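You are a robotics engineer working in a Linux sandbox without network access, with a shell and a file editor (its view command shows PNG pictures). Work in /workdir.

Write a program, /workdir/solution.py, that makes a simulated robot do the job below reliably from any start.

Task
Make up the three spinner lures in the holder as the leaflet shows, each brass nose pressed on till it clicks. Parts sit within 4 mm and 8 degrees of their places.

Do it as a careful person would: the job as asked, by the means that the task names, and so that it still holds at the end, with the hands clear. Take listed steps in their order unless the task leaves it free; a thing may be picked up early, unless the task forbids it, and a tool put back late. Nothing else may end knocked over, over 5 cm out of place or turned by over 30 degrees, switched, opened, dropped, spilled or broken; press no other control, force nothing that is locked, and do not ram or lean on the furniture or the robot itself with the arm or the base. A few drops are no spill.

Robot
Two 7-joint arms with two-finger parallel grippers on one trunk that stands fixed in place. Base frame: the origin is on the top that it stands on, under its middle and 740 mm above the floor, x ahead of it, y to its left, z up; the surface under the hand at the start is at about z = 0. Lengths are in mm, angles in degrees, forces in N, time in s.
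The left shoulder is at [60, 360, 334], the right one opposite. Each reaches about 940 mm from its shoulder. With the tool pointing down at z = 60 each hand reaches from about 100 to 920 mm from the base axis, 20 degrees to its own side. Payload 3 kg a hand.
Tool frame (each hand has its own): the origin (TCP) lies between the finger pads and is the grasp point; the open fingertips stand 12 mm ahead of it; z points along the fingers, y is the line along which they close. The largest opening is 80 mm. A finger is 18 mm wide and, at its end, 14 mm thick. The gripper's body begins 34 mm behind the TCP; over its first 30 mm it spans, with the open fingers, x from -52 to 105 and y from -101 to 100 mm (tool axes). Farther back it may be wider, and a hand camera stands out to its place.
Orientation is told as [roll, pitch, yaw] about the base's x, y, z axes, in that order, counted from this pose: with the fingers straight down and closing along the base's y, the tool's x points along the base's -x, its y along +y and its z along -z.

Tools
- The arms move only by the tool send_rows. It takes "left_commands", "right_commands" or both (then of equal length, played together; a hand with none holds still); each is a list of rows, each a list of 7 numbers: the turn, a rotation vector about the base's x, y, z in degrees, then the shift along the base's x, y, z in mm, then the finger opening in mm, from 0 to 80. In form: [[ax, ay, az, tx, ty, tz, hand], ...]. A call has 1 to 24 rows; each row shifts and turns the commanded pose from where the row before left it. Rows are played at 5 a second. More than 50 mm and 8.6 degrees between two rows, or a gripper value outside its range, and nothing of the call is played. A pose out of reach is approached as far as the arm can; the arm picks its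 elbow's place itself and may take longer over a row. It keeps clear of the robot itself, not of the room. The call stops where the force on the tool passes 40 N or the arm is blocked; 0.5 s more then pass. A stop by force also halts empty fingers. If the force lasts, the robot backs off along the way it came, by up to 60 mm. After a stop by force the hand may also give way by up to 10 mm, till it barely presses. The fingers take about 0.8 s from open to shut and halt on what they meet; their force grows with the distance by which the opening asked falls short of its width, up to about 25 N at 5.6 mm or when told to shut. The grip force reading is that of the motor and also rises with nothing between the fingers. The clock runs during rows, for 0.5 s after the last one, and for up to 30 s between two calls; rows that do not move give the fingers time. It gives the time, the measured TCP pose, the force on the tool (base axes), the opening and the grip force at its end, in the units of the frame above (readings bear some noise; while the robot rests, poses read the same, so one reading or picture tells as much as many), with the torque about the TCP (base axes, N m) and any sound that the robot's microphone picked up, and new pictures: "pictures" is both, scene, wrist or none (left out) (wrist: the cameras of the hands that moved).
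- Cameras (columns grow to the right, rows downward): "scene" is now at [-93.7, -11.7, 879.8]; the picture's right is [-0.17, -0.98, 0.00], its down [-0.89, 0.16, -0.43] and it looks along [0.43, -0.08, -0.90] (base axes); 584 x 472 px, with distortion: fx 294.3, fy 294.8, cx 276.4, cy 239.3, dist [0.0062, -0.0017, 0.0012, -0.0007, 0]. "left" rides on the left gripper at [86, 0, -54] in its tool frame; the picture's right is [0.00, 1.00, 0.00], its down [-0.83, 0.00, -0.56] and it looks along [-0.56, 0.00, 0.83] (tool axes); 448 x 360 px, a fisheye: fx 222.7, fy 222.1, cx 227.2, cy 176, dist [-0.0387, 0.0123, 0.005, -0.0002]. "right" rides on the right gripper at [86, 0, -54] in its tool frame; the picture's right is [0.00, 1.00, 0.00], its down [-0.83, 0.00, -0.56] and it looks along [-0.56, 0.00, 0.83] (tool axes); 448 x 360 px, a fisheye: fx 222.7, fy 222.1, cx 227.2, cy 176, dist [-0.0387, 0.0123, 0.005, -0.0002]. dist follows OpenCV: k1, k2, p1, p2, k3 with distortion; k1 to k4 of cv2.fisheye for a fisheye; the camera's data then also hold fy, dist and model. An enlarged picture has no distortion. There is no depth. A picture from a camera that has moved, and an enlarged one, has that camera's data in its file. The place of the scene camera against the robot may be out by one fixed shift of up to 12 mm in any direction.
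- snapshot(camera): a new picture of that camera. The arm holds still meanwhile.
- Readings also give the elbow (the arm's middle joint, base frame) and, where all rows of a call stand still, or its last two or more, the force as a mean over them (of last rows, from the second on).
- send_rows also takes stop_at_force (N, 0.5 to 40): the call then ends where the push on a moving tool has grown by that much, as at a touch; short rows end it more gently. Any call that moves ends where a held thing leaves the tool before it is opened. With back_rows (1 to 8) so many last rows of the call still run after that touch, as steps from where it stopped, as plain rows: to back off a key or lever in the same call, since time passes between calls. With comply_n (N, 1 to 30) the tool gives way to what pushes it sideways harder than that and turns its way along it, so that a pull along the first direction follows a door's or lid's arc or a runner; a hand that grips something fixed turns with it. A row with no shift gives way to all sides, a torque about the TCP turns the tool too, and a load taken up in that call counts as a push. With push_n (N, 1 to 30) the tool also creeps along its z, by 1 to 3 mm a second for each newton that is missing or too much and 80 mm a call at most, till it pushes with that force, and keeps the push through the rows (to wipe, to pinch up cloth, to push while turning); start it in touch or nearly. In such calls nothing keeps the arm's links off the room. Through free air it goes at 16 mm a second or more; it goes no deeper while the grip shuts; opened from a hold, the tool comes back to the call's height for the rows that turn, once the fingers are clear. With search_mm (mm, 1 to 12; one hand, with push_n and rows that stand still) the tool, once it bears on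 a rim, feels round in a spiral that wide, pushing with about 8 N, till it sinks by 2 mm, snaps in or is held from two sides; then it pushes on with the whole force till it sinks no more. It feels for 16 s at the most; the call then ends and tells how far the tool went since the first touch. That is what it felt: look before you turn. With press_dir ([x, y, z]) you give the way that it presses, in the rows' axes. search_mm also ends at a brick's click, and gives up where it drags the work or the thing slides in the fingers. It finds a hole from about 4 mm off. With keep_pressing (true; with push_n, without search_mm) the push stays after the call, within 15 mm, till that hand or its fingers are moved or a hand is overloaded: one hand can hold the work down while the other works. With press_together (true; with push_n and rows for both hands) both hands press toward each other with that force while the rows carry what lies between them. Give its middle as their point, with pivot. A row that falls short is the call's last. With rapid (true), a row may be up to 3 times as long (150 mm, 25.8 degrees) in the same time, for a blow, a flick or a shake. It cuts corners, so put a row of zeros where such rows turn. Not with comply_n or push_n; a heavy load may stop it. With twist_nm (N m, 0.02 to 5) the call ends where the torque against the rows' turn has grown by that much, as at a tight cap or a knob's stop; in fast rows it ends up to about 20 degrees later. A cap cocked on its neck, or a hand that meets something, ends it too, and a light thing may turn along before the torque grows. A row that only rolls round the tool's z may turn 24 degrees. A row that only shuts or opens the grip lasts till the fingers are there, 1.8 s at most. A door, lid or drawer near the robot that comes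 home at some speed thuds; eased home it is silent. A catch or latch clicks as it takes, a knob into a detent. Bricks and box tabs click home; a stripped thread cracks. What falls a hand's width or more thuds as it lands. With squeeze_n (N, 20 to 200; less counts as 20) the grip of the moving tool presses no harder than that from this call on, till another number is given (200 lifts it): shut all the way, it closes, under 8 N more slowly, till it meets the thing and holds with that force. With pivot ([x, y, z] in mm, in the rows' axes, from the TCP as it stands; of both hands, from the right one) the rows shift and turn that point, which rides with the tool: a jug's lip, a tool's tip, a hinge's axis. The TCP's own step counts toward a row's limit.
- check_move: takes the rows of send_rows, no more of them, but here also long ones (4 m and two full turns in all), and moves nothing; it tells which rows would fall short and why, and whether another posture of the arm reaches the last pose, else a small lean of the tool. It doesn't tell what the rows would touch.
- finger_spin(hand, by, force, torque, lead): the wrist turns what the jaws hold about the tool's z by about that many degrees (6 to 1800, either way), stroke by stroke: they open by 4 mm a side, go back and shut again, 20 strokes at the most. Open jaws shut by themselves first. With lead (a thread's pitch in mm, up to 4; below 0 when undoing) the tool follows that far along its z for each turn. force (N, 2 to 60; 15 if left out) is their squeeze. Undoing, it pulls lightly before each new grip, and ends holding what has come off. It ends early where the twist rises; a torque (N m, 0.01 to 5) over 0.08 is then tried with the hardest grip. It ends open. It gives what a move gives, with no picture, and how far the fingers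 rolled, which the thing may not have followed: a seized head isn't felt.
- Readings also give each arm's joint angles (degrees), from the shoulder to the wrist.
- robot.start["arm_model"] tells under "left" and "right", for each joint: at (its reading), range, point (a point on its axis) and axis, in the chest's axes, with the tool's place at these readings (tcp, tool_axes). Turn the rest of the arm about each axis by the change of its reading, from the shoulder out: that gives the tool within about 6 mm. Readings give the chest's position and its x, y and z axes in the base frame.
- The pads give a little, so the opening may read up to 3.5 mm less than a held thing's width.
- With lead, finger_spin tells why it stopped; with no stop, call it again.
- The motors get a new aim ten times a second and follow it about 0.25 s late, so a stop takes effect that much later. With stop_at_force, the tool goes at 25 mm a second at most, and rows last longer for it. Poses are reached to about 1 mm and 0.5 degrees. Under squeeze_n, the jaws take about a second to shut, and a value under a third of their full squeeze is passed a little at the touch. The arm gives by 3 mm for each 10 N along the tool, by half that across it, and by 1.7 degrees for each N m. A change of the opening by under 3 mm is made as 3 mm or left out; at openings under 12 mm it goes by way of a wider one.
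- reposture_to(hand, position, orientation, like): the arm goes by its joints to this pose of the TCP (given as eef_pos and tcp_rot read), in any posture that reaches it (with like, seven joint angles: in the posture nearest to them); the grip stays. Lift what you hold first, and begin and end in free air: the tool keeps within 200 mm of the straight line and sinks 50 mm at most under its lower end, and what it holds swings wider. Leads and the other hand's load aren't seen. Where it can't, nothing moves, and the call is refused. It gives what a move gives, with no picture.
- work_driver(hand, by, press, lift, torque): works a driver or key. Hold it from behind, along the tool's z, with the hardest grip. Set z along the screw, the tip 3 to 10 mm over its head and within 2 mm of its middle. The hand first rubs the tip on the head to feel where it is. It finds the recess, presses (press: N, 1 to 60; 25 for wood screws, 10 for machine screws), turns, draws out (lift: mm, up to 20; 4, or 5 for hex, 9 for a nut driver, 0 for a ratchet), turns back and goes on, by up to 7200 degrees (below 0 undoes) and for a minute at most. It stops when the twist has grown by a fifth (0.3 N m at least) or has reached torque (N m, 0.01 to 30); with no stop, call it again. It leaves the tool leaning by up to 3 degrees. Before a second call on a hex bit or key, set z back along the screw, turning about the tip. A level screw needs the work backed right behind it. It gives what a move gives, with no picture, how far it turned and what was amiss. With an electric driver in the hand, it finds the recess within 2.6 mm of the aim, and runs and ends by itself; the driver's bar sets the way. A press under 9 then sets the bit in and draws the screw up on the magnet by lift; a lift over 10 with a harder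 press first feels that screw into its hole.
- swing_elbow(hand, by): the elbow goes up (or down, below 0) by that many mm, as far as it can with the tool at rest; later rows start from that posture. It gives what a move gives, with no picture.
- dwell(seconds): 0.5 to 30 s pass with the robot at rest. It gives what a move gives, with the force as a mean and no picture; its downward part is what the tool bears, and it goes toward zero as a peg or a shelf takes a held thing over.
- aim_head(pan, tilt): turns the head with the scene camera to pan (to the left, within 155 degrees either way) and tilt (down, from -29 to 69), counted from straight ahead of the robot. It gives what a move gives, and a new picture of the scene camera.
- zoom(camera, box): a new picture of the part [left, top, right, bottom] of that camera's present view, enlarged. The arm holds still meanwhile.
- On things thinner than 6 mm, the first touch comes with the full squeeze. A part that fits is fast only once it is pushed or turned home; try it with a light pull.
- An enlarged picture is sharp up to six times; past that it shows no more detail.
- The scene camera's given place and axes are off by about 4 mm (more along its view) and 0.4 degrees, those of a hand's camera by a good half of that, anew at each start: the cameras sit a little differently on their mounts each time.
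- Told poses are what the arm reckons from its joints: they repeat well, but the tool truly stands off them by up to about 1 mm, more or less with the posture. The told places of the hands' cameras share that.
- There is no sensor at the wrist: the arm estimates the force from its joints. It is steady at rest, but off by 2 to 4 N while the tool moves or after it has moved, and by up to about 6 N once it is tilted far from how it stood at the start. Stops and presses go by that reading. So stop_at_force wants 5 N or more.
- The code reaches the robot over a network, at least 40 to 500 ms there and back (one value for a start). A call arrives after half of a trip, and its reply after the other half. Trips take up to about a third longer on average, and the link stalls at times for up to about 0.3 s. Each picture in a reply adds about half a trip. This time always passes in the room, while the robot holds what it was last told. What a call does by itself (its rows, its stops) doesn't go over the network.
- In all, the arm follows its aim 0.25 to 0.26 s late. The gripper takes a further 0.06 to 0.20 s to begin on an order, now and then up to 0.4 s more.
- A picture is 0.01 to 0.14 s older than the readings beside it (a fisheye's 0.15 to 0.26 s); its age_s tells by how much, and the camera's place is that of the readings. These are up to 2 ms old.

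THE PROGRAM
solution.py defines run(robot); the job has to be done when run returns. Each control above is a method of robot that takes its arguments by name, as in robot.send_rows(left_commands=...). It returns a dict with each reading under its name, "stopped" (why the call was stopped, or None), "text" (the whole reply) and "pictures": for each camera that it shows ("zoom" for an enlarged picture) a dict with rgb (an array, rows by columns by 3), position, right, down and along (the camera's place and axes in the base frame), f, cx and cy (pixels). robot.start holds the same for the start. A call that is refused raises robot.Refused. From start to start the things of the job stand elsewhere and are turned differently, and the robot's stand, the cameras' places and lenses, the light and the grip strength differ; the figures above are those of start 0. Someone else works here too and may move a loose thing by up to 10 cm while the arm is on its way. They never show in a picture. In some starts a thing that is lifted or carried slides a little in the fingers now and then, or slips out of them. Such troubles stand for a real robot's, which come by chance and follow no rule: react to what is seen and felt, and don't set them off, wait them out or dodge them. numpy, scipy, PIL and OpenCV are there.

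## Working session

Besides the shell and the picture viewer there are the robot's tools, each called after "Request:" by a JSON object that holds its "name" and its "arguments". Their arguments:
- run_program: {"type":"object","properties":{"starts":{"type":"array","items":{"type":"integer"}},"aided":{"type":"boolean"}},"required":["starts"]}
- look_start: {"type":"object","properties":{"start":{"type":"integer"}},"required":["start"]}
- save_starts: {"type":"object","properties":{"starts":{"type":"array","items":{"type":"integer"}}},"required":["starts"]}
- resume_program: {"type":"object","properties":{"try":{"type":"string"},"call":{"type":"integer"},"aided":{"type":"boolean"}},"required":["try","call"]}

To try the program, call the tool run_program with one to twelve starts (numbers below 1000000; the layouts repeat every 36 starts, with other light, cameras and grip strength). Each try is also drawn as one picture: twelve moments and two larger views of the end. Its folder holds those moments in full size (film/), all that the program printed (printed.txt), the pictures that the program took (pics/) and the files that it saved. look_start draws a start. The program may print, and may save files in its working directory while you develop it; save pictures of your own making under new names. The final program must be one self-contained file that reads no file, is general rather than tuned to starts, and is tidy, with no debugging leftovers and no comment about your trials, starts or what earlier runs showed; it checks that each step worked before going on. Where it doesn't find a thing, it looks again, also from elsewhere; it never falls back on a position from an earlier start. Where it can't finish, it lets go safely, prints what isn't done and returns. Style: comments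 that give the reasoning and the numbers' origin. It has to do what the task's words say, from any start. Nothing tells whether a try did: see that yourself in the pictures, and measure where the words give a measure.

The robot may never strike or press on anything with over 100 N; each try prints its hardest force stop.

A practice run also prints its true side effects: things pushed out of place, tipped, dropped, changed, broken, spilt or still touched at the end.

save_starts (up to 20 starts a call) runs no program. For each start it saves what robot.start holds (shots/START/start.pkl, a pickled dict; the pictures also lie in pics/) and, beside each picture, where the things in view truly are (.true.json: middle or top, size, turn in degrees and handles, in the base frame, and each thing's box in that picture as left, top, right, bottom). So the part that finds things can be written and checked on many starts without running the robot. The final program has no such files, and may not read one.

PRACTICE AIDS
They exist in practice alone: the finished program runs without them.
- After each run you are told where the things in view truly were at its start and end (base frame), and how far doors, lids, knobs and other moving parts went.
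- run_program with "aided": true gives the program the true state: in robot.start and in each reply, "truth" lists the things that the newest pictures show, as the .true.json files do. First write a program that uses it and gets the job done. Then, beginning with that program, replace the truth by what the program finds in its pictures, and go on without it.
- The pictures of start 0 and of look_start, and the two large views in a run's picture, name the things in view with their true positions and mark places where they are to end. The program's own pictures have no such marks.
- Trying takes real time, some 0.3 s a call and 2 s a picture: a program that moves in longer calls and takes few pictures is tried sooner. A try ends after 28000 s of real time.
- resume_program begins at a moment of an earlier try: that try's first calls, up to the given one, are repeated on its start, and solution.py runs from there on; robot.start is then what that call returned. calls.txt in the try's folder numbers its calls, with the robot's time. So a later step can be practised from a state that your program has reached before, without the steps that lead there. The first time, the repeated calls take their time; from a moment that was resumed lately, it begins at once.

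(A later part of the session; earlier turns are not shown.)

```bash
cd /workdir; cat src/h_know.py src/i_scout.py
```

```text
# ---------------------------------------------------------------------------------------------
# Telling the parts apart
# ---------------------------------------------------------------------------------------------

SURE = 0.55  # a part that is there bears out 0.6 to 0.9 of its outline, clutter up to 0.45


def attitudes(shape, leaning):
    """Axes in which the shape rests on a flat top or, if `leaning`, against an edge as well."""
    # Each entry: roll about the shape's x, pitch about its y, and the yaws worth telling apart.
    if shape is PROPELLER:
        flat = [(0, 0, range(0, 180, 10)), (90, 0, range(0, 180, 10))]
        more = [(roll, pitch, range(0, 180, 10)) for roll, pitch in ((30, 0), (-30, 0))]
        more += [(roll, 18, range(0, 360, 10)) for roll in (0, 45, 90, 135)]
    elif shape is NOSE:
        flat = [(0, 0, range(0, 180, 15)), (0, 90, range(0, 360, 12))]
        more = [(0, pitch, range(0, 360, 12)) for pitch in (22, 45, 68, 112)]
    elif shape is BODY:
        flat = [(0, 0, [0])] + [(0, pitch, range(0, 360, 8)) for pitch in (30, 60, 90)]
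        more = [(0, pitch, range(4, 360, 8)) for pitch in range(10, 120, 10)]
    else:
        flat = [(0, 0, [0]), (0, 90, range(0, 180, 20))]
        more = [(0, pitch, range(0, 360, 30)) for pitch in (22, 45, 68)]
    return [turn(yaw * UP) @ turn([0, pitch, 0]) @ turn([roll, 0, 0])
            for roll, pitch, yaws in flat + (more if leaning else []) for yaw in yaws]


def recognise(pictures, place, shapes, obstacles, reach):
    """The best fit of any of the shapes with its middle within `reach` of the place, or None."""
    hidden = covered_by(obstacles, place)

    def guesses(shape, middle, leaning):
        return [Fit(shape, middle - axes @ shape.middle, axes) for axes in attitudes(shape, leaning)]

    fits = []
    for shape in shapes:
        # A part's middle may be anywhere from 5 above the bench to 7 above the holder, a body's to 20.
        heights = range(-12, 29 if shape is BODY else 16, 3)
        rough = scan(guesses(shape, at_height(place, 17), False), pictures, lattice(reach, 1.2, heights), 1.2)[0]
        if rough.share > 0.2:
            close = scan(guesses(shape, rough.middle, True), pictures, lattice(4, 0.8, range(-4, 5, 2)))
            close = close[:3] + [guess for guess in close[3:] if guess.tilt < 1][:1]
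            close = [refine(guess, pictures, (2, 2, 2), (12, 12, 12), hidden=hidden) for guess in close]
            # A bead looks much the same from all sides; in doubt it stands as beads mostly do.
            fits.append(max(close, key=lambda fit: fit.share + 0.04 * (fit.tilt < 8)))
    # A straight edge can pass for a lying nose, but that nose would lie half inside something.
    fits = [fit for fit in fits if fit.share > SURE and fit.length > 30
            and not any(thing.holds(fit.middle, 2) for thing in obstacles)]
    if not fits:
        return None
    fit = max(fits, key=lambda fit: fit.evidence)
    if fit.shape not in (NOSE, BODY) and fit.tilt > 90:
        fit = fit.turned(180 * fit.axes[:, 0])  # beads and propellers are alike at both ends
    return coloured(settled(fit), pictures)


def find_standing(guesses, pictures, hidden, reach, heights=(0,), sway=1):
    """A thing that stands like a guess, give or take `sway` degrees, within `reach` and at one of the heights; or None."""
    rough = scan(guesses, pictures, lattice(reach, 0.8, heights), hidden=hidden)[0]
    fit = refine(rough, pictures, (2, 2, min(np.ptp(heights), 2)), (sway, sway, 5), hidden=hidden)
    return coloured(fit, pictures) if fit.share > SURE and fit.length > 15 else None


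def find_hole(place, pictures):
    """The rim of the holder's hole that lies within 4 mm of the place, or None."""
    hole = refine(scan([Fit(HOLE, place, np.eye(3))], pictures, lattice(4, 0.5))[0], pictures, (2, 2, 0), (0, 0, 0))
    return hole if hole.share > 0.6 else None


def settled(fit):
    """A fit that is all but upright or lying is exactly so, and rests on the nearest top."""
    for pitch in (0, 90):
        # The outline of a bead tells its tilt only to some 10 degrees.
        if abs(fit.tilt - pitch) < {BODY: 6, NOSE: 8}.get(fit.shape, 14):
            fit = fit.turned((fit.tilt - pitch) * unit(np.cross(fit.axes[:, 2], UP)))
    gaps = fit.points[:, 2].min() - LEVELS
    gap = gaps[np.abs(gaps).argmin()]
    return replace(fit, place=fit.place - gap * UP) if abs(gap) < 2.5 else fit


def tint_mismatch(rgb, surroundings, colour):
    """The squared distance from a colour, in units of what light and camera make it vary by."""
    rgb = np.asarray(rgb) + 4.0
    chroma = rgb / rgb.max() @ np.exp(2j * np.pi / 3 * np.arange(3))
    hue, saturation, brightness = TINTS[colour]
    return (saturation * abs(chroma) * (2 * np.sin((np.angle(chroma) - np.radians(hue)) / 2) / 0.07) ** 2
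            + ((abs(chroma) - saturation) / 0.1) ** 2
            + (np.log(rgb.max() / (np.max(surroundings) + 4.0) / brightness) / 0.3) ** 2)


def coloured(fit, pictures):
    inner, outer = [], []
    for picture in pictures:
        mask = np.zeros(picture.rgb.shape[:2], np.uint8)
        for solid in PAINTED.get(fit.shape, fit.shape.solids):
            pixels = picture.project(fit.place + solid @ fit.axes.T)
            cv2.fillConvexPoly(mask, cv2.convexHull(np.round(pixels).astype(np.int32)), 1)
        inner.append(picture.rgb[cv2.erode(mask, np.ones((5, 5))) > 0])
        outer.append(picture.rgb[mask == 0])
    grey = [[128, 128, 128]]  # stands in where the part lies outside the pictures
    inner, outer = (np.median(np.vstack([*pixels, grey]), axis=0) for pixels in (inner, outer))
    return replace(fit, mismatch={colour: tint_mismatch(inner, outer, colour) for colour in PALETTE[fit.shape]})


def footprints(fit):
    """Obstacles that stand for a part."""
    if fit.shape is BODY and fit.tilt < 20:
        # As thick as the body all the way up: a thin wire would pass between the hand's balls.
        wire = 90 * fit.axes[:, 2]
        return [block(fit.place + wire / 2, yaw_of(wire), np.hypot(*wire[:2]), 0, fit.points[:, 2].max(), 7.5)]
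    things = []
    for points in [fit.place + solid @ fit.axes.T for solid in fit.shape.solids] if fit.shape is BODY else [fit.points]:
        middle, (length, width), yaw = cv2.minAreaRect(points[:, :2].astype(np.float32))
        rounding = 0.4 * min(length, width)
        things.append(block(middle, yaw, length - 2 * rounding, width - 2 * rounding, points[:, 2].max(), rounding, points[:, 2].min()))
    return things


def camera_error(sightings, spread, slack, places, guess=(), views=0):
    """Solve for a camera's error (see Picture.corrected) from where things showed in its pictures.

    `sightings` holds (number of the view, picture, key, apparent place). places(unknowns) gives
    the true places by their keys, and `guess` starts those unknowns off. The error is expected to
    be as large as `spread`, and each of the `views` to be out by `slack` on its own.
    """
    def misfit(values):
        error, unknowns, shifts = np.split(values, [6, 6 + len(guess)])
        true, shifts = places(unknowns), shifts.reshape(-1, 3)
        misses = [(picture.corrected(error).project(true[key] + shifts[view]) - picture.project(apparent))
                  / picture.pixels_per_mm(apparent) for view, picture, key, apparent in sightings]
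        return np.r_[error / spread, shifts.ravel() / slack, np.ravel(misses) / (slack / 3)]

    values = least_squares(misfit, np.r_[np.zeros(6), guess, np.zeros(3 * views)], loss="soft_l1", f_scale=2.0).x
    return values[:6], values[6:6 + len(guess)]


# ---------------------------------------------------------------------------------------------
# Keeping track of where everything is
# ---------------------------------------------------------------------------------------------

@dataclass(eq=False)
class Lure:
    mark: int                                  # index into MARKS
    hole: np.ndarray                           # the middle of its rim
    parts: dict = field(default_factory=dict)  # what sits on it so far, by shape
    clicked: bool = False
    doubtful: bool = False                     # whether a part may have got onto it unseen
    trouble: str = ""                          # why the work on it was given up

    def has(self, shape):
        return shape in self.parts and (self.clicked or shape is not NOSE)


class Scout:
    """Knows the bench and the parts on it, and takes the arms there. One arm is out at a time."""

    def __init__(self, robot):
        self.bench = Bench(robot)
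        near, far = ("right", "left")[::self.bench.side]
        # Parked like this, the arms are out of each other's way and of the head camera's view.
        self.arms = [Arm(robot, far, [32, -42, 0, 135, 0, 87, 0], self.bench.spot(130, 290, 250)),
                     Arm(robot, near, [-60, -10, 0, 125, 0, 65, 0], self.bench.spot(130, 560, 250))]
        self.active = None
        self.parts, self.lures = [], []
        self.unsure = []     # obstacles for bodies that may stand about unmeasured
        self.blanks = []     # places where a close look found nothing
        self.clues = []      # places near which a part has gone missing
        self.sightings = []  # (place by a hand camera, place by the uncorrected head camera)

    def placed(self):
        return [fit for lure in self.lures for fit in lure.parts.values()]

    def obstacles(self, arm=None, without=()):
        things = self.bench.obstacles() + self.unsure
        things += [thing for fit in self.parts + self.placed() if fit not in without for thing in footprints(fit)]
        for other in self.arms:
            if arm not in (None, other):
                things += [post(other.base, 100, 750), post(other.home_place, 120, 900)]
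        return things

    def park(self):
        if self.active:
            self.active.travel(self.obstacles(self.active), self.active.home)
            self.active = None

    def go(self, poses, load=()):
        """Bring an arm above the cheapest of the poses that it finds a way to, and return that."""
        poses = [pose for pose in poses if np.isfinite(pose.cost)]
        for _ in range(min(len(poses), 6)):
            pose = min(poses, key=lambda pose: pose.price)
            if pose.arm is not self.active:
                self.park()
                self.active = pose.arm
            try:
                pose.arm.travel(self.obstacles(pose.arm), pose.posture, load)
                return pose
            except Slipped:
                raise
            except Setback:
                pose.shun()
                poses.remove(pose)
        raise Setback("no arm finds a way there")

    def viewpoints(self, arm, place, yaws, tilts, distances, spread, subject=None):
        """Poses that aim the hand camera at the place, dearer the more of it is hidden from them."""
        grid = np.array(list(itertools.product(yaws, tilts, distances)), float)
        axes = np.array([tool_axes(yaw, tilt) for yaw, tilt, _ in grid])
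        poses = arm.rate(self.obstacles(arm), place - axes[:, :, 2] * grid[:, 2:], axes, arm.gap,
                         shifts=[(0, y, 8) for y in np.linspace(-spread - 6, spread + 6, 5)])
        hidden, ring = covered_by(self.obstacles(without=[subject]), place), place + circle(9, 3, sides=6)[:6]
        for pose, (_, tilt, distance) in zip(poses, grid):
            if np.isfinite(pose.cost):
                eyes = [pose.place + pose.axes @ (arm.mount[0] + [0, side * spread, 0]) for side in (-1, 1)]
                pose.cost += 0.4 * distance + 0.2 * abs(tilt) + sum(60 * hidden(ring, eye).mean() for eye in eyes)
                pose.cost += 0.04 * np.abs(pose.posture - arm.posture).sum()
        return poses

    def glance(self, place, reach, subject=None, like=None):
        """Two close pictures of a place, and the pose they were taken from.

        An arm's error changes with its posture, so what is to be gripped in the pose `like` is
        best measured from one much like it.
        """
        yaws = np.arange(0, 360, 30) + (yaw_of(like.axes[:, 1]) if like else 0)
        poses = [pose for arm in self.arms
                 for pose in self.viewpoints(arm, place, yaws, (-30, -15, 0, 15, 30, 45), (55, 85, 125, 175), 28, subject)]
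        for pose in poses if like else ():
            pose.cost += 0.25 * np.abs(pose.posture - like.posture).sum() if pose.arm is like.arm else 120
        pose = self.go(poses)
        try:
            return pose.arm.look_twice(place, reach, 28), pose
        except Setback:
            pose.shun()
            raise

    def set_up(self):
        """Map the bench, set the cameras right on the holder and read its marks."""
        bench = self.bench
        if not bench.tiles:
            for arm in self.arms:
                arm.move(at_height(arm.place, max(arm.place[2], 400)), step=45)
                arm.set_fingers(30)
                arm.travel(bench.obstacles(), arm.home)
        self.park()
        bench.photograph()
        bench.map()
        self.unsure = [block(bench.rack.place, yaw_of(bench.rack.axes[:, 0]), 2 * RACK_PITCH, 0, WIRE_TIP, 20)]
        apparent = bench.uncorrected(at_height(bench.holder.place, HOLDER_TOP))
        pictures = [picture for arm in self.arms[::-1] for picture in self.calibrate(arm)]
        self.sightings = [(at_height(bench.holder.place, HOLDER_TOP), apparent)]
        self.correct_head()
        self.read_marks(pictures)

    def calibrate(self, arm):
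        """Find a hand camera's error, and the holder's place, from views of the holes from all round."""
        holder, pictures, sightings = self.bench.holder, [], []
        middle, arm.camera_error = at_height(holder.place, HOLDER_TOP), np.zeros(6)
        for yaw in yaw_of(self.bench.inward) + np.arange(0, 360, 60):
            try:
                self.go(self.viewpoints(arm, middle, yaw + np.array([-15, 0, 15]), (-25, -12, 0, 15, 30), (60, 90), 0))
            except Setback:
                continue
            pictures.append(arm.look(middle, 85))
            guesses = [Fit(HOLES, holder.place, turn(change * UP) @ holder.axes) for change in (-1.5, 0, 1.5)]
            row = scan(guesses, pictures[-1:], lattice(24, 1), blur=1.2)[0]
            for k in (-1, 0, 1):
                hole = find_hole(row.place + row.axes @ [k * HOLE_PITCH, 0, HOLDER_TOP], pictures[-1:])
                if hole:
                    sightings.append((len(pictures) - 1, pictures[-1], k, hole.place))
        if len(sightings) < 7:
            raise Setback(f"the {arm.side} camera does not see the holder's holes")

        def holes(pose):
            return {k: at_height(pose, HOLDER_TOP) + k * HOLE_PITCH * heading(pose[2]) for k in (-1, 0, 1)}

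        # The mounts are out by some 2.5 mm and 0.25 degrees, the arm by 0.35 mm from view to view.
        arm.camera_error, pose = camera_error(sightings, np.repeat([2.5, 0.25], 3), 0.35, holes,
                                              [*holder.place[:2], yaw_of(holder.axes[:, 0])], len(pictures))
        self.bench.holder = Fit(HOLDER, at_height(pose, 0), turn(pose[2] * UP))
        return [picture.corrected(arm.camera_error) for picture in pictures]

    def correct_head(self):
        """Set the head camera right by what the hand cameras have measured, and map the bench anew."""
        places = [place for place, _ in self.sightings]
        sightings = [(index, self.bench.tiles[0], index, apparent) for index, (_, apparent) in enumerate(self.sightings)]
        self.bench.camera_error, _ = camera_error(sightings, np.repeat([8, 0.4], 3), 1.2, lambda _: places, views=len(places))
        self.bench.map()

    def read_marks(self, pictures):
        """Each hole has a coloured mark below it, on the holder's front."""
        holder, mismatch = self.bench.holder, np.zeros((3, 3))
        holes = [holder.place + holder.axes @ [k * HOLE_PITCH, 0, HOLDER_TOP] for k in (-1, 0, 1)]
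        front = -np.sign(holder.axes[:, 1] @ self.bench.inward) * holder.axes[:, 1]
        patch = 24 * front + np.array([[holder.axes @ [x, 0, z] for x in (-6, 0, 6)] for z in (-14, -12, -10)])
        for picture, (column, hole) in itertools.product(pictures, enumerate(holes)):
            colours, inside = picture.sample(hole + patch)
            if inside.all() and unit(picture.eye - hole - patch[1, 1]) @ front > 0.2:
                rgb, surroundings = (np.median(pixels, axis=(0, 1)) for pixels in (colours, picture.rgb))
                mismatch[:, column] += [tint_mismatch(rgb, surroundings, colour) for colour in MARKS]
        if not mismatch.all():
            raise Setback("the holder's marks are not to be seen")
        self.lures = [Lure(mark, holes[column]) for mark, column in zip(*linear_sum_assignment(mismatch))]

    def inspect(self, place, shapes, subject=None, like=None, reach=14):
        """Look closely at a place, and list what is found within `reach` in place of `subject`.

        With no shapes given, the place is the foot of a standing body.
        """
        obstacles = self.obstacles(without=[subject])
        if shapes:
            pictures, pose = self.glance(place, reach + 22, subject, like)
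            fit = recognise(pictures, place, shapes, obstacles, reach)
        else:
            pictures, pose = self.glance(place + 45 * UP, 55, subject, like)
            hidden = covered_by([self.bench.outline(self.bench.rack)], place)
            # The rack's holes are wide enough for a body to lean by 15 degrees.
            leans = [np.zeros(3)] + [lean * heading(yaw) for lean in (9, 14) for yaw in range(0, 360, 15)]
            fit = find_standing([Fit(BODY, place, turn(lean)) for lean in leans], pictures, hidden, reach, sway=2)
            fit = fit and settled(fit)
        if fit is None:
            pose.shun()  # so that a second look comes from elsewhere
        self.parts = [part for part in self.parts if part is not subject
                      and not (fit and level_distance(part.middle, fit.middle) < 8)] + [fit] * bool(fit)
        return fit

    def remeasure(self, part, like=None):
        standing = part.shape is BODY and part.tilt < 20
        fit = self.inspect(*((part.place, []) if standing else (part.middle, [part.shape])), part, like)
        if fit is None:
            if standing:
                self.unsure.append(post(part.place, 30, WIRE_TIP))
            self.clues.append(part.middle)
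            raise Setback(f"the {part.shape.name} is no longer where it was")
        return fit

    def lacking(self, shape):
        """The lures that still wait for such a part."""
        return [lure for lure in self.lures if shape not in lure.parts and not lure.trouble]

    def missing(self):
        return [shape for shape in SEAT if sum(part.shape is shape for part in self.parts) < len(self.lacking(shape))]

    def take_stock(self):
        """Measure the bodies in the rack, then whatever stands out in the head camera's pictures."""
        rack = self.bench.rack
        slots = [rack.place + rack.axes @ [k * RACK_PITCH, 0, RACK_FLOOR] for k in (-1, 0, 1)]
        slots = [slot for slot in slots if all(level_distance(slot, part.place) > 12 for part in self.parts)]
        for slot in slots:
            if BODY in self.missing():
                self.unsure = [post(other, 25, WIRE_TIP) for other in slots]
                self.inspect(slot, [])
        self.follow(self.bench.pictures)

    def follow(self, pictures, from_head=True):
        """Inspect the blobs in the pictures that no known part explains, until nothing is missing."""
        standing = [thing for fit in self.parts + self.placed() if fit.points[:, 2].max() > 45 for thing in footprints(fit)]
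        leads = [(strength - 0.2 * sum(level_distance(place, blank) < 10 for blank in self.blanks), place)
                 for strength, place in self.bench.blobs(pictures, standing)]
        # Blobs over 0.3 are parts, and are taken in one pass along the bench; weaker ones may be.
        for strength, place in sorted(leads, key=lambda lead: (-min(lead[0], 0.3), lead[1] @ self.bench.along)):
            missing = self.missing()
            if BODY not in missing:
                self.unsure = []
            if not missing or strength < 0:
                break
            if any(beside(thing, place) < 6 for part in self.parts for thing in footprints(part)):
                continue
            try:
                fit = self.inspect(place, [shape for shape in SEAT if shape is not BODY or BODY in missing])
            except Setback:
                fit = None
            if fit is None:
                self.blanks.append(place)
            elif from_head:
                self.sightings.append((fit.middle, self.bench.uncorrected(place)))
        if BODY not in self.missing():
            self.unsure = []

    def survey(self):
        self.park()
        self.bench.photograph()
        self.bench.map()
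        self.take_stock()

    def sweep(self, places):
        """Search round the places with the hand cameras, which see what is hidden from the head."""
        for place in places:
            if not self.missing():
                break
            with suppress(Setback):
                pose = self.go([pose for arm in self.arms for pose in
                                self.viewpoints(arm, at_height(place, 8), range(0, 360, 45), (-25, 0, 20, 40), (200,), 0)])
                self.follow([pose.arm.look(at_height(place, 8), 135)], from_head=False)

    def search_near(self):
        clues, self.clues = self.clues, []
        self.sweep(clues[::-1])

    def search_hiding_places(self):
        """Look under the mast's bar and behind the holder and the rack, then on top of these two."""
        stands = self.bench.holder, self.bench.rack
        self.sweep([(58, 0), (0, -65 * self.bench.side)] + [stand.place + y * stand.axes[:, 1] for stand in stands for y in (-33, 33)])
        for stand, x in itertools.product(stands, (-60, -20, 20, 60)):
            if self.missing():
                with suppress(Setback):
                    self.inspect(stand.place + stand.axes @ [x, 0, 26], self.missing(), reach=28)

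    def search_everywhere(self):
        self.sweep([self.bench.spot(inward, along) for along in (400, 200, 600, 0, 800) for inward in (100, -100, 300)])

    def search(self, wanting):
        """Look further and further afield for as long as wanting() holds."""
        for stage in (self.search_near, self.survey, self.search_hiding_places, self.search_everywhere):
            if wanting():
                stage()

    def choices(self, shape, lure):
        """The known parts of that shape that have the lure's colour, the one seen last first."""
        wanted = [PALETTE[shape][other.mark] for other in self.lacking(shape)]
        parts = [part for part in self.parts[::-1] if part.shape is shape]
        mismatch = np.reshape([part.mismatch[colour] for part in parts for colour in wanted], (len(parts), len(wanted)))
        colours = [part.colour for part in parts]
        if len(parts) >= len(wanted):
            # In a full set, the best sharing out is safer than one part's own best match.
            for row, column in zip(*linear_sum_assignment(mismatch)):
                colours[row] = wanted[column] if mismatch[row, column] < 20 else colours[row]
        return [part for part, colour in zip(parts, colours) if colour == PALETTE[shape][lure.mark]]

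    def find(self, shape, lure):
        """The part of that shape for the lure. It is searched for if need be."""
        def wanting():
            return not self.choices(shape, lure)

        for part in [part for part in self.parts if part.shape is shape and shape not in self.missing()]:
            if wanting():
                self.remeasure(part)  # its colour may have been misread
        self.search(wanting)
        if wanting():
            raise Hopeless(f"the {PALETTE[shape][lure.mark]} {shape.name} is nowhere to be seen")
        return self.choices(shape, lure)[0]
```

```bash
cd /workdir; cat src/j_plan.py
```

```text
# ---------------------------------------------------------------------------------------------
# Planning grips
# ---------------------------------------------------------------------------------------------

YAWS = np.arange(0, 360, 15.0)
LIFT = 40.0   # a grip is come down on from this high: enough to draw a body from the rack
HOVER = 12.0  # a part's height over the wire or the hole while both are measured
FACET = 5.2   # a nose rolls by this much at a time, and drops back from less
AGAIN = 100   # the cost of having to handle a part once more

# Pads that reach over a part's core meet its sides at less than 25 degrees, and do not squirt it out.
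CORES = {BODY: lathed((58, 0), (78, 0)), NOSE: lathed((2, 2.6), (12, 2.6)), PROPELLER: lathed((1, 2.2), (9, 2.2)),
         BIG_BEAD: lathed((2.5, 3.2), (11.5, 3.2)), SMALL_BEAD: lathed((1.7, 2.6), (9.3, 2.6))}


@dataclass(eq=False)
class Grip:
    held: Fit     # the part in the tool frame
    tilt: float
    opening: float
    width: float  # of the part between the pads
    cost: float
    pose: Pose = None  # in which the part is taken

    @property
    def load(self):
        return [np.c_[self.held.points, np.full(len(self.held.points), 2.0)]]

    def tool_pose(self, part):
        axes = part.axes @ self.held.axes.T
        return part.place - axes @ self.held.place, axes

    def taking(self, part):
        return self.opening, *self.tool_pose(part), LIFT, self.cost

    @cached_property
    def likeness(self):
        """Equal for grips that hold the part alike, whichever side they come from."""
        held = self.held
        spin = np.abs(held.axes[1, :2]) * (held.shape in (PROPELLER, NOSE))
        return self.opening, *np.round(np.r_[held.place / 20, held.axes[:, 2], spin], 1)


def finger_reach(tilt):
    """Height of the TCP at which the fingers' lowest corner is 1.5 above the ground."""
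    return 1.5 + 12 * np.cos(np.radians(tilt)) + 9 * abs(np.sin(np.radians(tilt)))


def stands(part):
    return part.tilt < (20 if part.shape is BODY else 1)


def ready(part):
    """Whether a part can be threaded from where it is. A body is long enough to be turned up in the air."""
    return stands(part) or part.shape is BODY


def holds(part, rough):
    """Ways to take a part: (point between the pads, yaw of the hand, width, cost).

    For threading it is held by its sides alone. If `rough`, any pinch will do that shifts it.
    """
    def closing(point, direction, width, cost):
        return [(point, yaw_of(direction) + side, width, cost) for side in (90, -90)]

    shape, bore = part.shape, part.axes[:, 2]
    if not (rough or ready(part)):
        return []
    if shape is PROPELLER:
        # By the hub's sides, its ends or the blades' tips, whichever lie about level.
        ways = [way for k, width, cost in ((1, 10.8, 0), (2, 10, 15), (0, 42.6, 35))[:3 if rough else 1]
                if abs(part.axes[2, k]) < 0.6 for way in closing(part.middle, part.axes[:, k], width, cost)]
    else:
        # A lying nose is taken near its shoulder, so that its foot stands out beyond the fingers.
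        height, width = {BODY: (68, 2.1), NOSE: (7 if stands(part) else 11.5, 12.7), BIG_BEAD: (7, 15.6), SMALL_BEAD: (5.5, 12.8)}[shape]
        point, length = part.place + height * bore, shape.points[:, 2].max()
        if part.tilt < 1:
            return [(point, yaw, width, 0) for yaw in YAWS]
        ways = closing(point, np.cross(UP, bore), width, 0)
        if rough and shape is not BODY and abs(bore[2]) < 0.45:
            ways += closing(part.place + length / 2 * bore, bore, length, 15)
    if rough and shape is not BODY:
        # Taken askew, a part turns square to the pads or stays caught between its corners.
        for yaw in yaw_of(part.axes[:, 0] if shape is PROPELLER else bore) + YAWS:
            width = 2 * np.abs((part.points - part.middle) @ heading(yaw + 90)).max()
            ways.append((part.middle, yaw, width, 50 + 0.6 * width))
    return ways


def grips(part, rough, tilts=None, play=6, shift=0, rise=0, only=None):
    """The grips on a part for threading it or, if `rough`, for shifting it.

    `play` is left beside the part; the fingers are moved by `shift` along their pads and up by
    `rise`. `only` picks some out by their numbers.
    """
    ground, found = max(part.points[:, 2].min(), 0), []
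    if tilts is None:
        tilts = (-30, -24, -12, 0, 12, 24, 36, 45, 50) if rough else (-24, -12, 0, 12, 24) if stands(part) else (45, 50)
    ways = list(itertools.product(holds(part, rough), tilts))
    for (point, yaw, width, cost), tilt in ways if only is None else [ways[k] for k in only]:
        z = max(point[2], ground + finger_reach(tilt))
        # The pads' lowest corner is to stay under a part that lies low.
        back = max(12 * np.sin(np.radians(tilt)) - 9 * np.cos(np.radians(tilt)), 0) * (z > point[2])
        held = part.seen_from(at_height(point, z + rise) + (back + shift) * heading(yaw), tool_axes(yaw, tilt))
        # How far the pads, 18 wide and ending 12 ahead of the TCP, reach over the part's core.
        x, _, z = (held.place + CORES[part.shape] @ held.axes.T).T
        depth = np.minimum(9 - np.abs(x), 12 - z).max()
        cost += 0.3 * abs(tilt) + 3 * (6 - play) + 1.5 * abs(shift) + 2 * rise + 8 * max(4 - depth, 0)
        found.append(Grip(held, tilt, max(width + 2 * play, 13), width, cost if depth > 0.9 else np.inf))
    return found


def rated(arm, obstacles, moves):
    """A Pose for each (opening, place, axes, rise, extra cost). Equal poses are rated once."""
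    if not moves:
        return []
    openings, places, axes, rises, extras = map(np.array, zip(*moves))
    keys = np.round(np.c_[openings, places, 30 * axes.reshape(-1, 9), rises] + 0.123)
    _, first, same = np.unique(keys, axis=0, return_index=True, return_inverse=True)
    poses = arm.rate(obstacles, places[first], axes[first], openings[first], rises[first])
    return [replace(poses[k], place=place, axes=own_axes, cost=poses[k].cost + extra)
            for k, place, own_axes, extra in zip(same.ravel(), places, axes, extras)]


def takings(arm, part, obstacles, rough, tilts=None):
    """The grips that the arm can take on the part where it is, best first."""
    # Where the usual grip is tight, narrower and shifted ones are tried; for shifting a part also
    # shallow ones that pass over the holder's lugs or its bolts.
    variants = [(6, 0, 0), (3, 0, 0), (3, 4, 0), (3, -4, 0)]
    variants += [(2, shift, rise) for rise in (0, 3.8, 6.3) for shift in (0, 3.5, -3.5, 7, -7)] if rough else []
    found, tight = [], range(len(grips(part, rough, tilts)))
    for variant in variants:
        options = [(k, grip) for k, grip in zip(tight, grips(part, rough, tilts, *variant, only=tight)) if np.isfinite(grip.cost)]
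        poses = rated(arm, obstacles, [grip.taking(part) for _, grip in options])
        found += [replace(grip, pose=pose) for (_, grip), pose in zip(options, poses) if np.isfinite(pose.cost)]
        tight = sorted(set(tight) - {k for (k, _), pose in zip(options, poses) if pose.room >= 4})
    if found:
        # Nothing else may lie between the fingers.
        shut = hand_balls(*map(np.array, zip(*((grip.pose.place, grip.pose.axes, min(grip.width, 11)) for grip in found))))
        found = itertools.compress(found, clearance(obstacles, *shut) > 0)
    return sorted(found, key=lambda grip: grip.pose.price)


def distinct(grips):
    """Of grips that hold the part alike, only the first."""
    return list({grip.likeness: grip for grip in list(grips)[::-1]}.values())


def threadings(arm, grips, lure, holder, obstacles):
    """The ways to let go of the part on the lure, as pairs of a grip and a pose."""
    chosen, moves = [], []
    for grip in distinct(grips):
        shape, seat = grip.held.shape, SEAT[grip.held.shape]
        entry = HOLDER_TOP if shape is BODY else WIRE_TIP
        # The leaflet draws blades and eyes in line with the holder.
        for yaw in yaw_of(holder.axes[:, 0]) + np.array([0, 180]) if shape in (PROPELLER, NOSE) else YAWS:
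            place, axes = grip.tool_pose(Fit(shape, at_height(lure.hole, seat), turn(yaw * UP)))
            # Beads and propellers slide down by themselves. The palm is 34 behind the TCP and has
            # to stay above the wire's tip.
            least = max(WIRE_TIP - 28 - place[2], 1)
            for drop in [0] if shape in (BODY, NOSE) else [least, least + 10]:
                chosen.append(grip)
                moves.append((grip.opening, place + drop * UP, axes, entry + HOVER - seat - drop, drop))
    return [(grip, pose) for grip, pose in zip(chosen, rated(arm, obstacles, moves)) if np.isfinite(pose.cost)]


def landed(part, ground=0):
    """How a part comes to rest when let go. A body tips at 9 degrees, the others past 33."""
    if part.shape not in (NOSE, BODY) and part.tilt > 90:
        part = part.turned(180 * part.axes[:, 0])
    pitch = 0 if part.tilt < (3 if part.shape is BODY else 23) else 90
    part = part.turned((part.tilt - pitch) * unit(np.cross(part.axes[:, 2], UP)))
    return replace(part, place=part.place + (ground - part.points[:, 2].min()) * UP)


def set_downs(grip):
    """Tilts at which the part can be put down: (tilt, the TCP's place from the spot at yaw 0, cost)."""
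    held = grip.held
    bore = held.axes[:, 2] * (1 if held.shape in (NOSE, BODY) else -np.sign(held.axes[2, 2]))
    upright, options = np.degrees(np.arctan2(bore[0], -bore[2])), []
    # Past -30 the camera would meet the bench, past 50 the back of the hand.
    standing = {round(np.clip(upright, *span)) for span in ((-50 if held.shape is BODY else -30, 50), (-24, 45), (-12, 24))}
    # What cannot be stood up is laid down much as it lay.
    lying = {grip.tilt, grip.tilt - np.clip(grip.tilt, -24, 24)}
    for tilt in standing | lying:
        carried = held.carried(np.zeros(3), tool_axes(0, tilt))
        resting = 0.3 - carried.points[:, 2].min()
        drop = max(finger_reach(tilt) - resting, 0)
        if stands(landed(carried)):
            options.append((tilt, at_height(-carried.middle, resting + drop), 1.2 * abs(tilt - upright) + 3 * drop))
        elif tilt in lying:
            options.append((tilt, at_height(-carried.middle, resting + drop), AGAIN + 3 * drop))
    return options


def least_set_down(grip):
    return min(cost for _, _, cost in set_downs(grip))


def roominess(obstacles, places):
    """For each place on the bench or a board: 1 if a hand can take a part there from any side, 0 in an obstacle."""
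    def wanted(obstacle):
        # Tall things are in the way of the palm and the camera, low ones of the fingers alone.
        rise = obstacle.top - places[:, 2]
        return np.select([rise > 33, rise > 8, rise > 1], [145, 60, 35], np.nan)

    return np.fmin.reduce([np.ones(len(places))] + [beside(obstacle, places) / wanted(obstacle) for obstacle in obstacles])


@dataclass(eq=False)
class Shove:
    """A part that leaves no room for a grip is pushed out sideways, or rolled out from above."""
    pose: Pose          # into which the hand comes down
    stroke: np.ndarray  # the places where the hand begins and ends its stroke
    shift: np.ndarray   # of the part
    from_above: bool = False


def slides_freely(part, obstacles, path):
    """How far along a row of shifts a part gets. It may slide along what it touches, but not into it."""
    free = np.ones(len(path), bool)
    for thing in obstacles:
        points = part.points[(part.points[:, 2] < thing.top - 1) & (part.points[:, 2] > thing.bottom - 20)]
        if len(points) and beside(thing, part.middle) < 120:
            gaps = beside(thing, points + path[:, None]).min(axis=1)
            free &= np.minimum.accumulate(gaps) >= min(gaps[0] - 1, 1)
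    return free


def escapes(part, obstacles, obstacles_then, toward):
    """For each way that a part is free to slide: the shift that gains it the most room, and its cost."""
    ground, lengths = part.points[:, 2].min(), np.arange(0, 91, 6.0)
    for yaw in YAWS:
        shifts = np.outer(lengths, heading(yaw))
        costs = 120 * (1 - roominess(obstacles_then, at_height(part.middle, ground) + shifts))
        costs += 0.3 * lengths - 0.3 * shifts @ unit(at_height(toward - part.middle, 0))
        costs[(lengths < 24) | ~slides_freely(part, obstacles, shifts)] = np.inf
        if np.isfinite(costs.min()):
            yield shifts[costs.argmin()], costs.min()


def shoves(arm, part, obstacles, obstacles_then, paddle=None):
    """The arm's ways to push a part to where there will be more room, with their prices.

    It pushes with the side of its shut fingertips or, to reach in under something, with a body
    that it holds nearly level in the grip `paddle`.
    """
    # The tilts come with a cost, for a part soon slides off an edge that slopes.
    if paddle:
        pusher = paddle.held.place + lathed((0, 4), *((z, 6.9) for z in np.arange(3.5, 40, 4))) @ paddle.held.axes.T
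        tilts = [(90 + paddle.tilt - slope, 2 * slope) for slope in (7, 12, 17, 21) if slope >= 40 + paddle.tilt]
        shares = np.linspace(-0.7, 0.7, 15)
    else:
        pusher = box_skin((-9, 9), (-14, 14), (0, 12), 3, 0)[:, :3]
        tilts = [(tilt, 0.5 * abs(tilt)) for tilt in (-24, 0, 24, 45)]
        shares = (0, -0.35, 0.35, -0.6, 0.6, -0.8, 0.8)
    ground, moves, shifts = max(part.points[:, 2].min(), 0), [], []
    for (shift, cost), side, (tilt, more) in itertools.product(escapes(part, obstacles, obstacles_then, arm.hub), (90, -90), tilts):
        way, axes = unit(shift), tool_axes(yaw_of(shift) + side, tilt)
        across, points = np.cross(UP, way), pusher @ axes.T
        lowest = points[:, 2].min()
        edge = points[points[:, 2] < lowest + 7] @ across
        # The pusher passes 2 above the ground, and meets the part with its middle if there is room.
        meeting = at_height(part.middle, ground + 2 - lowest) + way * (((part.points - part.middle) @ way).min() - (points @ way).max())
        for share in shares:
            place = meeting - across * (edge.max() + edge.min() + share * np.ptp(edge)) / 2
            moves.append((0, place, axes, LIFT, cost + more + 60 * share ** 2))
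            shifts.append(shift)
    low = [thing for thing in obstacles if thing.bottom < ground + 30]
    strokes = []
    for pose, shift in sorted(zip(rated(arm, obstacles, moves), shifts), key=lambda pair: pair[0].price)[:300]:
        # Only the ends of the stroke have to be free from above, so it may begin further back or out.
        back, out = -unit(shift), np.cross(pose.axes[:, 1], UP)
        for run_up, inset in ((4, 0), (25, 0), (50, 0), (4, 45)) if np.isfinite(pose.cost) else ():
            turning = pose.place + run_up * back
            places = np.vstack([np.linspace(turning + inset * out, turning, 3), np.linspace(turning, pose.place + shift, 10)[1:]])
            points = places[:, None] + pusher @ pose.axes.T
            if min(clearance(low, points, 0).min(), clearance(obstacles, points[[0, -1]], 0).min() - 2.5) > 0.5:
                strokes.append((pose, shift, places))
                break
    stages = rated(arm, obstacles, [(0, place, pose.axes, LIFT, 0) for pose, _, places in strokes for place in places])
    return [(pose.price + 0.5 * max(stage.price for stage in stages[12 * k:12 * k + 12]), Shove(stages[12 * k], places[[2, -1]], shift))
            for k, (pose, shift, places) in enumerate(strokes)]


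def rolls(arm, part, obstacles):
    """The arm's ways to roll a lying part away from a wall under its shut fingertips, with their prices."""
    if part.shape in (BODY, PROPELLER) or part.tilt < 45:
        return []
    bore = part.axes[:, 2]
    crown = at_height(part.place + 6.5 * bore, part.points[:, 2].max())
    walls = [thing for thing in obstacles if thing.top > crown[2] - 3 > thing.bottom]
    moves, shifts = [], []
    for way in unit(np.cross(UP, bore)) * [[1], [-1]]:
        path = np.outer(np.arange(0, 3.1 * FACET, FACET / 4), way)
        path = path[slides_freely(part, obstacles, path)][::4]
        gains = np.min([beside(wall, part.middle + path) for wall in walls], axis=0)
        # The fingertips' end measures 18 by 28. The part falls behind under it by as much as it moves.
        for (side, half), aside in itertools.product(((0, 9), (90, 14), (180, 9), (270, 14)), (0, -5, 5)):
            for behind in np.arange(4.5, 2 * half - 3):
                last = min(int((behind + 1) / FACET), len(path) - 1)
                if gains[last] > gains[0] + 2:
                    moves.append((0, crown + (half - behind) * way + aside * bore + 11 * UP, tool_axes(yaw_of(way) + side),
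                                  LIFT, 35 + 80 / (gains[last] - gains[0]) + abs(aside)))
                    shifts.append(path[last])
    plans = sorted(zip(rated(arm, obstacles, moves), shifts), key=lambda plan: plan[0].price)[:40]
    ends = rated(arm, obstacles, [(0, pose.place + 2 * shift, pose.axes, LIFT, 0) for pose, shift in plans])
    return [(pose.price, Shove(pose, np.array([pose.place, end.place]), shift, from_above=True))
            for (pose, shift), end in zip(plans, ends) if np.isfinite(end.cost)]


def best(plans):
    """The cheapest of pairs of a price and a plan."""
    return min([(np.inf, None), *plans], key=lambda plan: plan[0])
```

```bash
cd /workdir; sed -n 1,290p src/k_job.py
```

```text
# ---------------------------------------------------------------------------------------------
# The job
# ---------------------------------------------------------------------------------------------

ATTEMPTS = 14  # for each part; shifting it counts as one

# Where to feel for the way in. A bore or a hole takes what is within 1 to 1.3 mm of its middle;
# pictures are least sure along the line of sight, which is the first coordinate here.
PECKS = [radius * heading(yaw) for radius, yaws in ((0, (0, 0)), (1.6, (0, 180, 60, 240, 120, 300)), (3.2, (0, 180))) for yaw in yaws]


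class Job:
    def __init__(self, robot):
        self.scout = Scout(robot)
        self.bench = self.scout.bench
        self.grip = None  # while a part is held
        # A refused call, or a picture that upsets a fit, is a setback like any other.
        self.setbacks = Setback, robot.Refused, ValueError, cv2.error

    @property
    def arm(self):
        return self.scout.active

    # Choosing

    def obstacles_later(self, arm, part, but=None):
        """What will stand round a part when its turn comes, `but` for one lure."""
        scout, holder = self.scout, self.bench.holder
        things = scout.obstacles(arm, [part, *(other for other in scout.parts if other.shape is BODY), *scout.placed()])
        for lure in scout.lures:
            if lure is not but:
                things.append(post(lure.hole, 8, SEAT[NOSE] + 27 if part.shape is NOSE else WIRE_TIP))
                if SEAT[part.shape] >= SEAT[PROPELLER]:
                    things += footprints(lure.parts.get(PROPELLER, Fit(PROPELLER, at_height(lure.hole, SEAT[PROPELLER]), holder.axes)))
        return things

    def way_to_shift(self, part, arms, later=False):
        """The price and the best Grip or Shove for getting a part somewhere else, now or `later`."""
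        then = {arm: self.obstacles_later(arm, part) for arm in arms}
        obstacles = then if later else {arm: self.scout.obstacles(arm, [part]) for arm in arms}
        found = sorted((grip for arm in arms for grip in takings(arm, part, obstacles[arm], rough=True)),
                       key=lambda grip: grip.pose.price)
        plans = [(grip.pose.price + least_set_down(grip), grip) for grip in distinct(found)]
        # A shove is less sure than a fair grip, and stands nothing up.
        extra = 30 + AGAIN * (not stands(part))
        if best(plans)[0] > extra + 40 and not (part.shape is BODY and stands(part)):
            plans += [(price + extra, shove) for arm in arms
                      for price, shove in shoves(arm, part, obstacles[arm], then[arm]) + rolls(arm, part, obstacles[arm])]
        return best(plans)

    def way_to_thread(self, part, lure, arms, tilts=None):
        """The price and the best Grip that takes a part straight to the lure."""
        return best((grip.pose.price + pose.price, grip) for arm in arms for grip, pose in threadings(
            arm, takings(arm, part, self.scout.obstacles(arm, [part]), False, tilts),
            lure, self.bench.holder, self.scout.obstacles(arm, lure.parts.values())))

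    def choose(self, part, lure, arms, reluctance):
        """A Grip or Shove for the part, or None; and whether that takes it straight to the lure."""
        price, grip = self.way_to_thread(part, lure, arms)
        if price > reluctance:
            shifting_price, plan = self.way_to_shift(part, arms)
            if shifting_price + reluctance < price:
                return plan, False
        return grip, True

    def spots(self, part, next_arm):
        """Places on the bench and the boards to put a part on for `next_arm`, the best first."""
        spots = self.bench.spot(*np.meshgrid(np.arange(-60, 320, 15.0), np.arange(60, 760, 15.0))).reshape(-1, 3)
        for board in self.bench.boards:
            spots[beside(self.bench.outline(board), spots) < -25, 2] = BOARD_TOP
        things = self.obstacles_later(self.arm, part) + self.scout.obstacles(self.arm)
        if part.shape is BODY:
            # It is as much in the way of the other parts as they would be in its way, were they as tall.
            things += [post(other.middle, 0, WIRE_TIP) for other in self.scout.parts]
        room = roominess(things, spots)
        # The poorer the grip, the shorter the way had better be.
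        cost = 100 * (1 - room) + (0.02 + 0.004 * max(self.grip.cost - 30, 0)) * level_distance(spots.T, self.arm.place)
        # An arm can turn and tilt its hand most freely at 350 to 530 from its base.
        for arm, weight in ((self.arm, 0.1), (next_arm, 0.25)):
            cost += weight * np.maximum(np.abs(level_distance(spots.T, arm.base) - 440) - 90, 0)
        chosen = []
        for index in np.argsort(cost):
            if len(chosen) < 6 and room[index] > 0.3 and all(level_distance(spots[index], spot) > 45 for spot in chosen):
                chosen.append(spots[index])
        return chosen

    def next_steps(self, arm, part):
        """The grips that would get a part further, each at the cost of all that follows from it."""
        if not ready(part):
            options = [replace(grip, cost=grip.cost + least_set_down(grip)) for grip in grips(part, rough=True) if grip.cost < AGAIN]
            return sorted(options, key=lambda grip: grip.cost)[:24]
        lure = self.lure_for(part)
        options, costs = [grip for grip in grips(part, rough=False) if grip.cost < AGAIN], {}
        for grip, pose in threadings(arm, options, lure, self.bench.holder, self.obstacles_later(arm, part, but=lure)):
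            costs[grip.likeness] = min(costs.get(grip.likeness, np.inf), pose.price)
        return [replace(grip, cost=grip.cost + costs[grip.likeness]) for grip in options if grip.likeness in costs]

    def lure_for(self, part):
        lures = self.scout.lacking(part.shape) or self.scout.lures
        return min(lures, key=lambda lure: part.mismatch[PALETTE[part.shape][lure.mark]])

    def settings(self, spot, next_arm, steps):
        """Poses for putting the held part down on a spot, at a cost that includes the next step.

        `steps` keeps the grips for that step from one spot to the next.
        """
        arm, grip, found = self.arm, self.grip, []
        for tilt, offset, cost in set_downs(grip):
            moves = [(grip.opening, spot + turn(yaw * UP) @ offset, tool_axes(yaw, tilt), LIFT, cost) for yaw in YAWS]
            poses = [pose for pose in rated(arm, self.scout.obstacles(arm), moves) if np.isfinite(pose.cost)]
            landings = [landed(grip.held.carried(pose.place, pose.axes), spot[2]) for pose in poses]
            if poses:
                if tilt not in steps:
                    steps[tilt] = self.next_steps(next_arm, landings[0])
                moves = [step.taking(landing) for landing in landings for step in steps[tilt]]
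                costs = [pose.price for pose in rated(next_arm, self.obstacles_later(next_arm, grip.held), moves)]
                onward = np.reshape(costs, (len(poses), -1)).min(axis=1, initial=3 * AGAIN)
                found += [replace(pose, cost=pose.cost + more) for pose, more in zip(poses, onward)]
        return found

    # Handling

    def check_hold(self, square=True):
        """The opening tells whether the part is still there, and whether it is still `square` to the pads."""
        name, width = self.grip.held.shape.name, self.grip.width
        if self.arm.gap < 0.6:
            raise Slipped(f"the {name} is not in the fingers")
        if square and abs(self.arm.gap - width) > 2.5:
            raise Setback(f"the {name} has turned in the fingers")

    def come_down(self, pose):
        """Lower the hand into a pose, unless it meets something."""
        arm = pose.arm
        if not (arm.move(pose.place + 8 * UP, pose.axes, step=5, touch=8) and arm.move(pose.place, step=2, touch=7)):
            pose.shun()
            raise Setback(f"the {arm.side} hand met something on its way down")
        arm.trim(pose.place)

    def pick(self, part, grip):
        arm, pose = grip.pose.arm, grip.pose
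        self.scout.go([pose])
        arm.set_fingers(grip.opening)
        self.come_down(pose)
        arm.set_fingers(0)
        if not 0.6 < arm.gap < grip.opening - 2:
            pose.shun()
            arm.set_fingers(grip.opening)
            raise Setback(f"the fingers missed the {part.shape.name}")
        # Closing centres the part between the pads.
        held = part.seen_from(arm.place, arm.axes)
        self.grip = replace(grip, held=replace(held, place=held.place + [0, grip.held.middle[1] - held.middle[1], 0]))
        self.scout.parts.remove(part)
        try:
            free = arm.move(pose.place + LIFT * UP, step=5, touch=15)
            self.check_hold(square=False)
            if free and part.shape is BODY:
                # One that has slid down the fingers would drag the rack along.
                free = self.look_in_hand() and np.linalg.norm(self.grip.held.place - held.place) < 12
            if not free:
                arm.move(pose.place, step=2, touch=5.5)
                self.let_go(pose.place[2] + LIFT)
                self.scout.parts.append(part)
                raise Setback(f"the {part.shape.name} has not come up with the hand")
        except Setback:
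            pose.shun()
            raise

    def let_go(self, z):
        """Open the fingers and rise to z. Returns where the part was left."""
        arm, grip, self.grip = self.arm, self.grip, None
        part = grip.held.carried(arm.place, arm.axes)
        arm.set_fingers(grip.opening)
        arm.move(at_height(arm.aim, z), step=10)
        return part

    def put_down(self, elsewhere=True):
        """Put the held part back or `elsewhere`: where it can best be taken from again, standing if it can."""
        scout, arm, grip = self.scout, self.arm, self.grip
        self.check_hold(square=False)
        for lure in scout.lures:
            lure.doubtful = False
        back = replace(grip.pose, cost=10 * AGAIN * elsewhere)
        steps = {next_arm: {} for next_arm in (scout.arms[0], arm) if elsewhere}
        spots = [(rank, spot, next_arm) for next_arm in steps for rank, spot in enumerate(self.spots(grip.held, next_arm))]
        poses = [back]
        for rank, spot, next_arm in sorted(spots, key=lambda entry: entry[0]):
            if min(pose.price for pose in poses) > least_set_down(grip) + 60 + 10 * rank:
                poses += self.settings(spot, next_arm, steps[next_arm])
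        pose = scout.go(poses, grip.load)
        self.check_hold(square=False)
        if arm.move(pose.place + 12 * UP, pose.axes, step=5, touch=8):
            arm.move(pose.place, step=1.5, touch=5.5)
        part = self.let_go(pose.place[2] + LIFT)
        if pose.cost > 3 * AGAIN:
            # This leads nowhere, so the next try is to go differently.
            pose.shun()
            grip.pose.shun()
        scout.parts.append(part if pose is back else landed(part, self.bench.ground(part.middle)))

    def shove(self, part, shove):
        scout, arm, pose = self.scout, shove.pose.arm, shove.pose
        scout.go([pose], self.grip.load if self.grip else ())
        arm.set_fingers(0)
        begin, end = shove.stroke
        if shove.from_above:
            self.come_down(replace(pose, place=pose.place + 4 * UP))
            if not arm.move(pose.place - 2.5 * UP, step=1, touch=5.5):
                arm.move(arm.aim - 1.7 * UP, loaded=True)  # some 5 N, by the give of the arm
            through = arm.move(arm.aim + end - begin, step=3, touch=12, loaded=True)
        else:
            self.come_down(pose)
            pose.shun()  # should the part stay where it is, the next try is to go differently
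            through = arm.move(begin, step=3, touch=7)
            if through:
                arm.trim(begin)
                through = arm.move(arm.aim + end - begin, step=4, touch=8)
                arm.move(end - 3 * unit(end - begin) if through else begin, step=5)
            if not through:
                arm.move(pose.place, step=5)
        arm.move(arm.aim + LIFT * UP, step=5)
        scout.parts.remove(part)
        scout.parts.append(replace(part, place=part.place + through * shove.shift))

    def look_in_hand(self):
        """Measure how the part sits in the fingers now. False if the picture does not tell."""
        arm, held = self.arm, self.grip.held
        expected = held.carried(arm.place, arm.axes)
        pictures = [arm.look(expected.middle + 10 * UP * (held.shape is BODY), 45 if held.shape is BODY else 28)]

        def hidden(points, _):
            local = (points - arm.place) @ arm.axes
            return (np.abs(local[:, 1]) > arm.gap / 2 - 0.5) & (local[:, 2] < 14)

        # One view tells little along its line of sight; a part is likelier to have slid down than aside.
        frame = np.c_[np.cross(arm.axes[:, 1], UP), arm.axes[:, 1], UP]
        slides = np.arange(-34 if held.shape is BODY else -12, 6, 0.5)
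        shifts = np.array(list(itertools.product([0], (-1, -0.5, 0, 0.5, 1), slides))) @ frame.T
        sway, pivot = (0.7, arm.place) if held.shape is BODY else (4, expected.middle)
        turns = [2.5 * sway * k * frame[:, 1] for k in (0, -1, 1, -2, 2, -3, 3, -4, 4)]
        turns += [spin * UP for spin in (-8, 8, -16, 16, -24, 24) if held.shape in (PROPELLER, NOSE)]
        fits = []
        for vector in turns:
            guess = scan([expected.seen_from(pivot, np.eye(3)).carried(pivot, turn(vector))], pictures, shifts, 0.5, hidden)[0]
            fits.append(refine(guess, pictures, (0.4, 1.5, 3), (0.7, sway, 3), frame, hidden=hidden))
        # Nor does it tell much of a swing between the pads, so a turn counts only if it fits clearly better.
        fit = max(fits, key=lambda fit: fit.share + (0.2 if held.shape is BODY else 0.08) * (fit is fits[0]))
        if fit.share > SURE:
            self.grip.held = fit.seen_from(arm.place, arm.axes)
        return fit.share > SURE

    def find_entry(self, lure):
        """Measure the tip of the lure's wire or, while it has none, the middle of its hole."""
        if not lure.parts:
            hole = find_hole(lure.hole, self.arm.look_twice(lure.hole, 30, 20))
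            return hole.place if hole else lure.hole
        # The more the camera is raised, the more the fingers stand between it and the tip.
        body, top, aside = lure.parts[BODY], [*lure.parts.values()][-1], 25 * max(self.arm.axes[2, 0], 0)
        bare = HOLDER_TOP + 10 if top is body else top.points[:, 2].max() + 1
        pictures = self.arm.look_twice(at_height(body.place, (bare + WIRE_TIP) / 2), (WIRE_TIP - bare) / 2 + 15, 20, aside)
        fit = find_standing([replace(body, place=at_height(body.place, SEAT[BODY]))], pictures, lambda points, _: points[:, 2] < bare, 5)
        if fit:
            return fit.place + 90 * fit.axes[:, 2]
        # The grey wire may not stand out from the bench, but a bore keeps it within 0.8 mm of its middle.
        fit = find_standing([top], pictures, None, 4)
        return fit and at_height(fit.place, WIRE_TIP)

    def thread(self, lure):
        """Bring the held part onto the lure's wire, or a body into its hole, and let go."""
        scout, arm, grip = self.scout, self.arm, self.grip
        shape = grip.held.shape
        self.check_hold()
        plans = threadings(arm, [grip], lure, self.bench.holder, scout.obstacles(arm, lure.parts.values()))
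        pose = scout.go([pose for _, pose in plans], grip.load)
        hover = pose.place + pose.rise * UP
        release = grip.held.carried(pose.place, pose.axes)
        self.check_hold()
        lure.doubtful = True
        arm.heard.clear()
        for peck in PECKS:
            # A miss may push the wire aside or the part up, so both are measured each time.
            entry = self.find_entry(lure)
            arm.move(hover, pose.axes)
            self.check_hold()
            # The fingers hide much of a small part, but a body that is not made out has swung aside.
            swung = not self.look_in_hand() and shape is BODY
            part = grip.held.carried(arm.place, arm.axes)
            if entry is None or swung or part.tilt > 12:
                pose.shun()
                raise Setback("the wire is not to be seen" if entry is None else f"the {shape.name} has turned in the fingers")
            askew = np.linalg.norm(turn_between(part.axes, release.axes)) > 3
```

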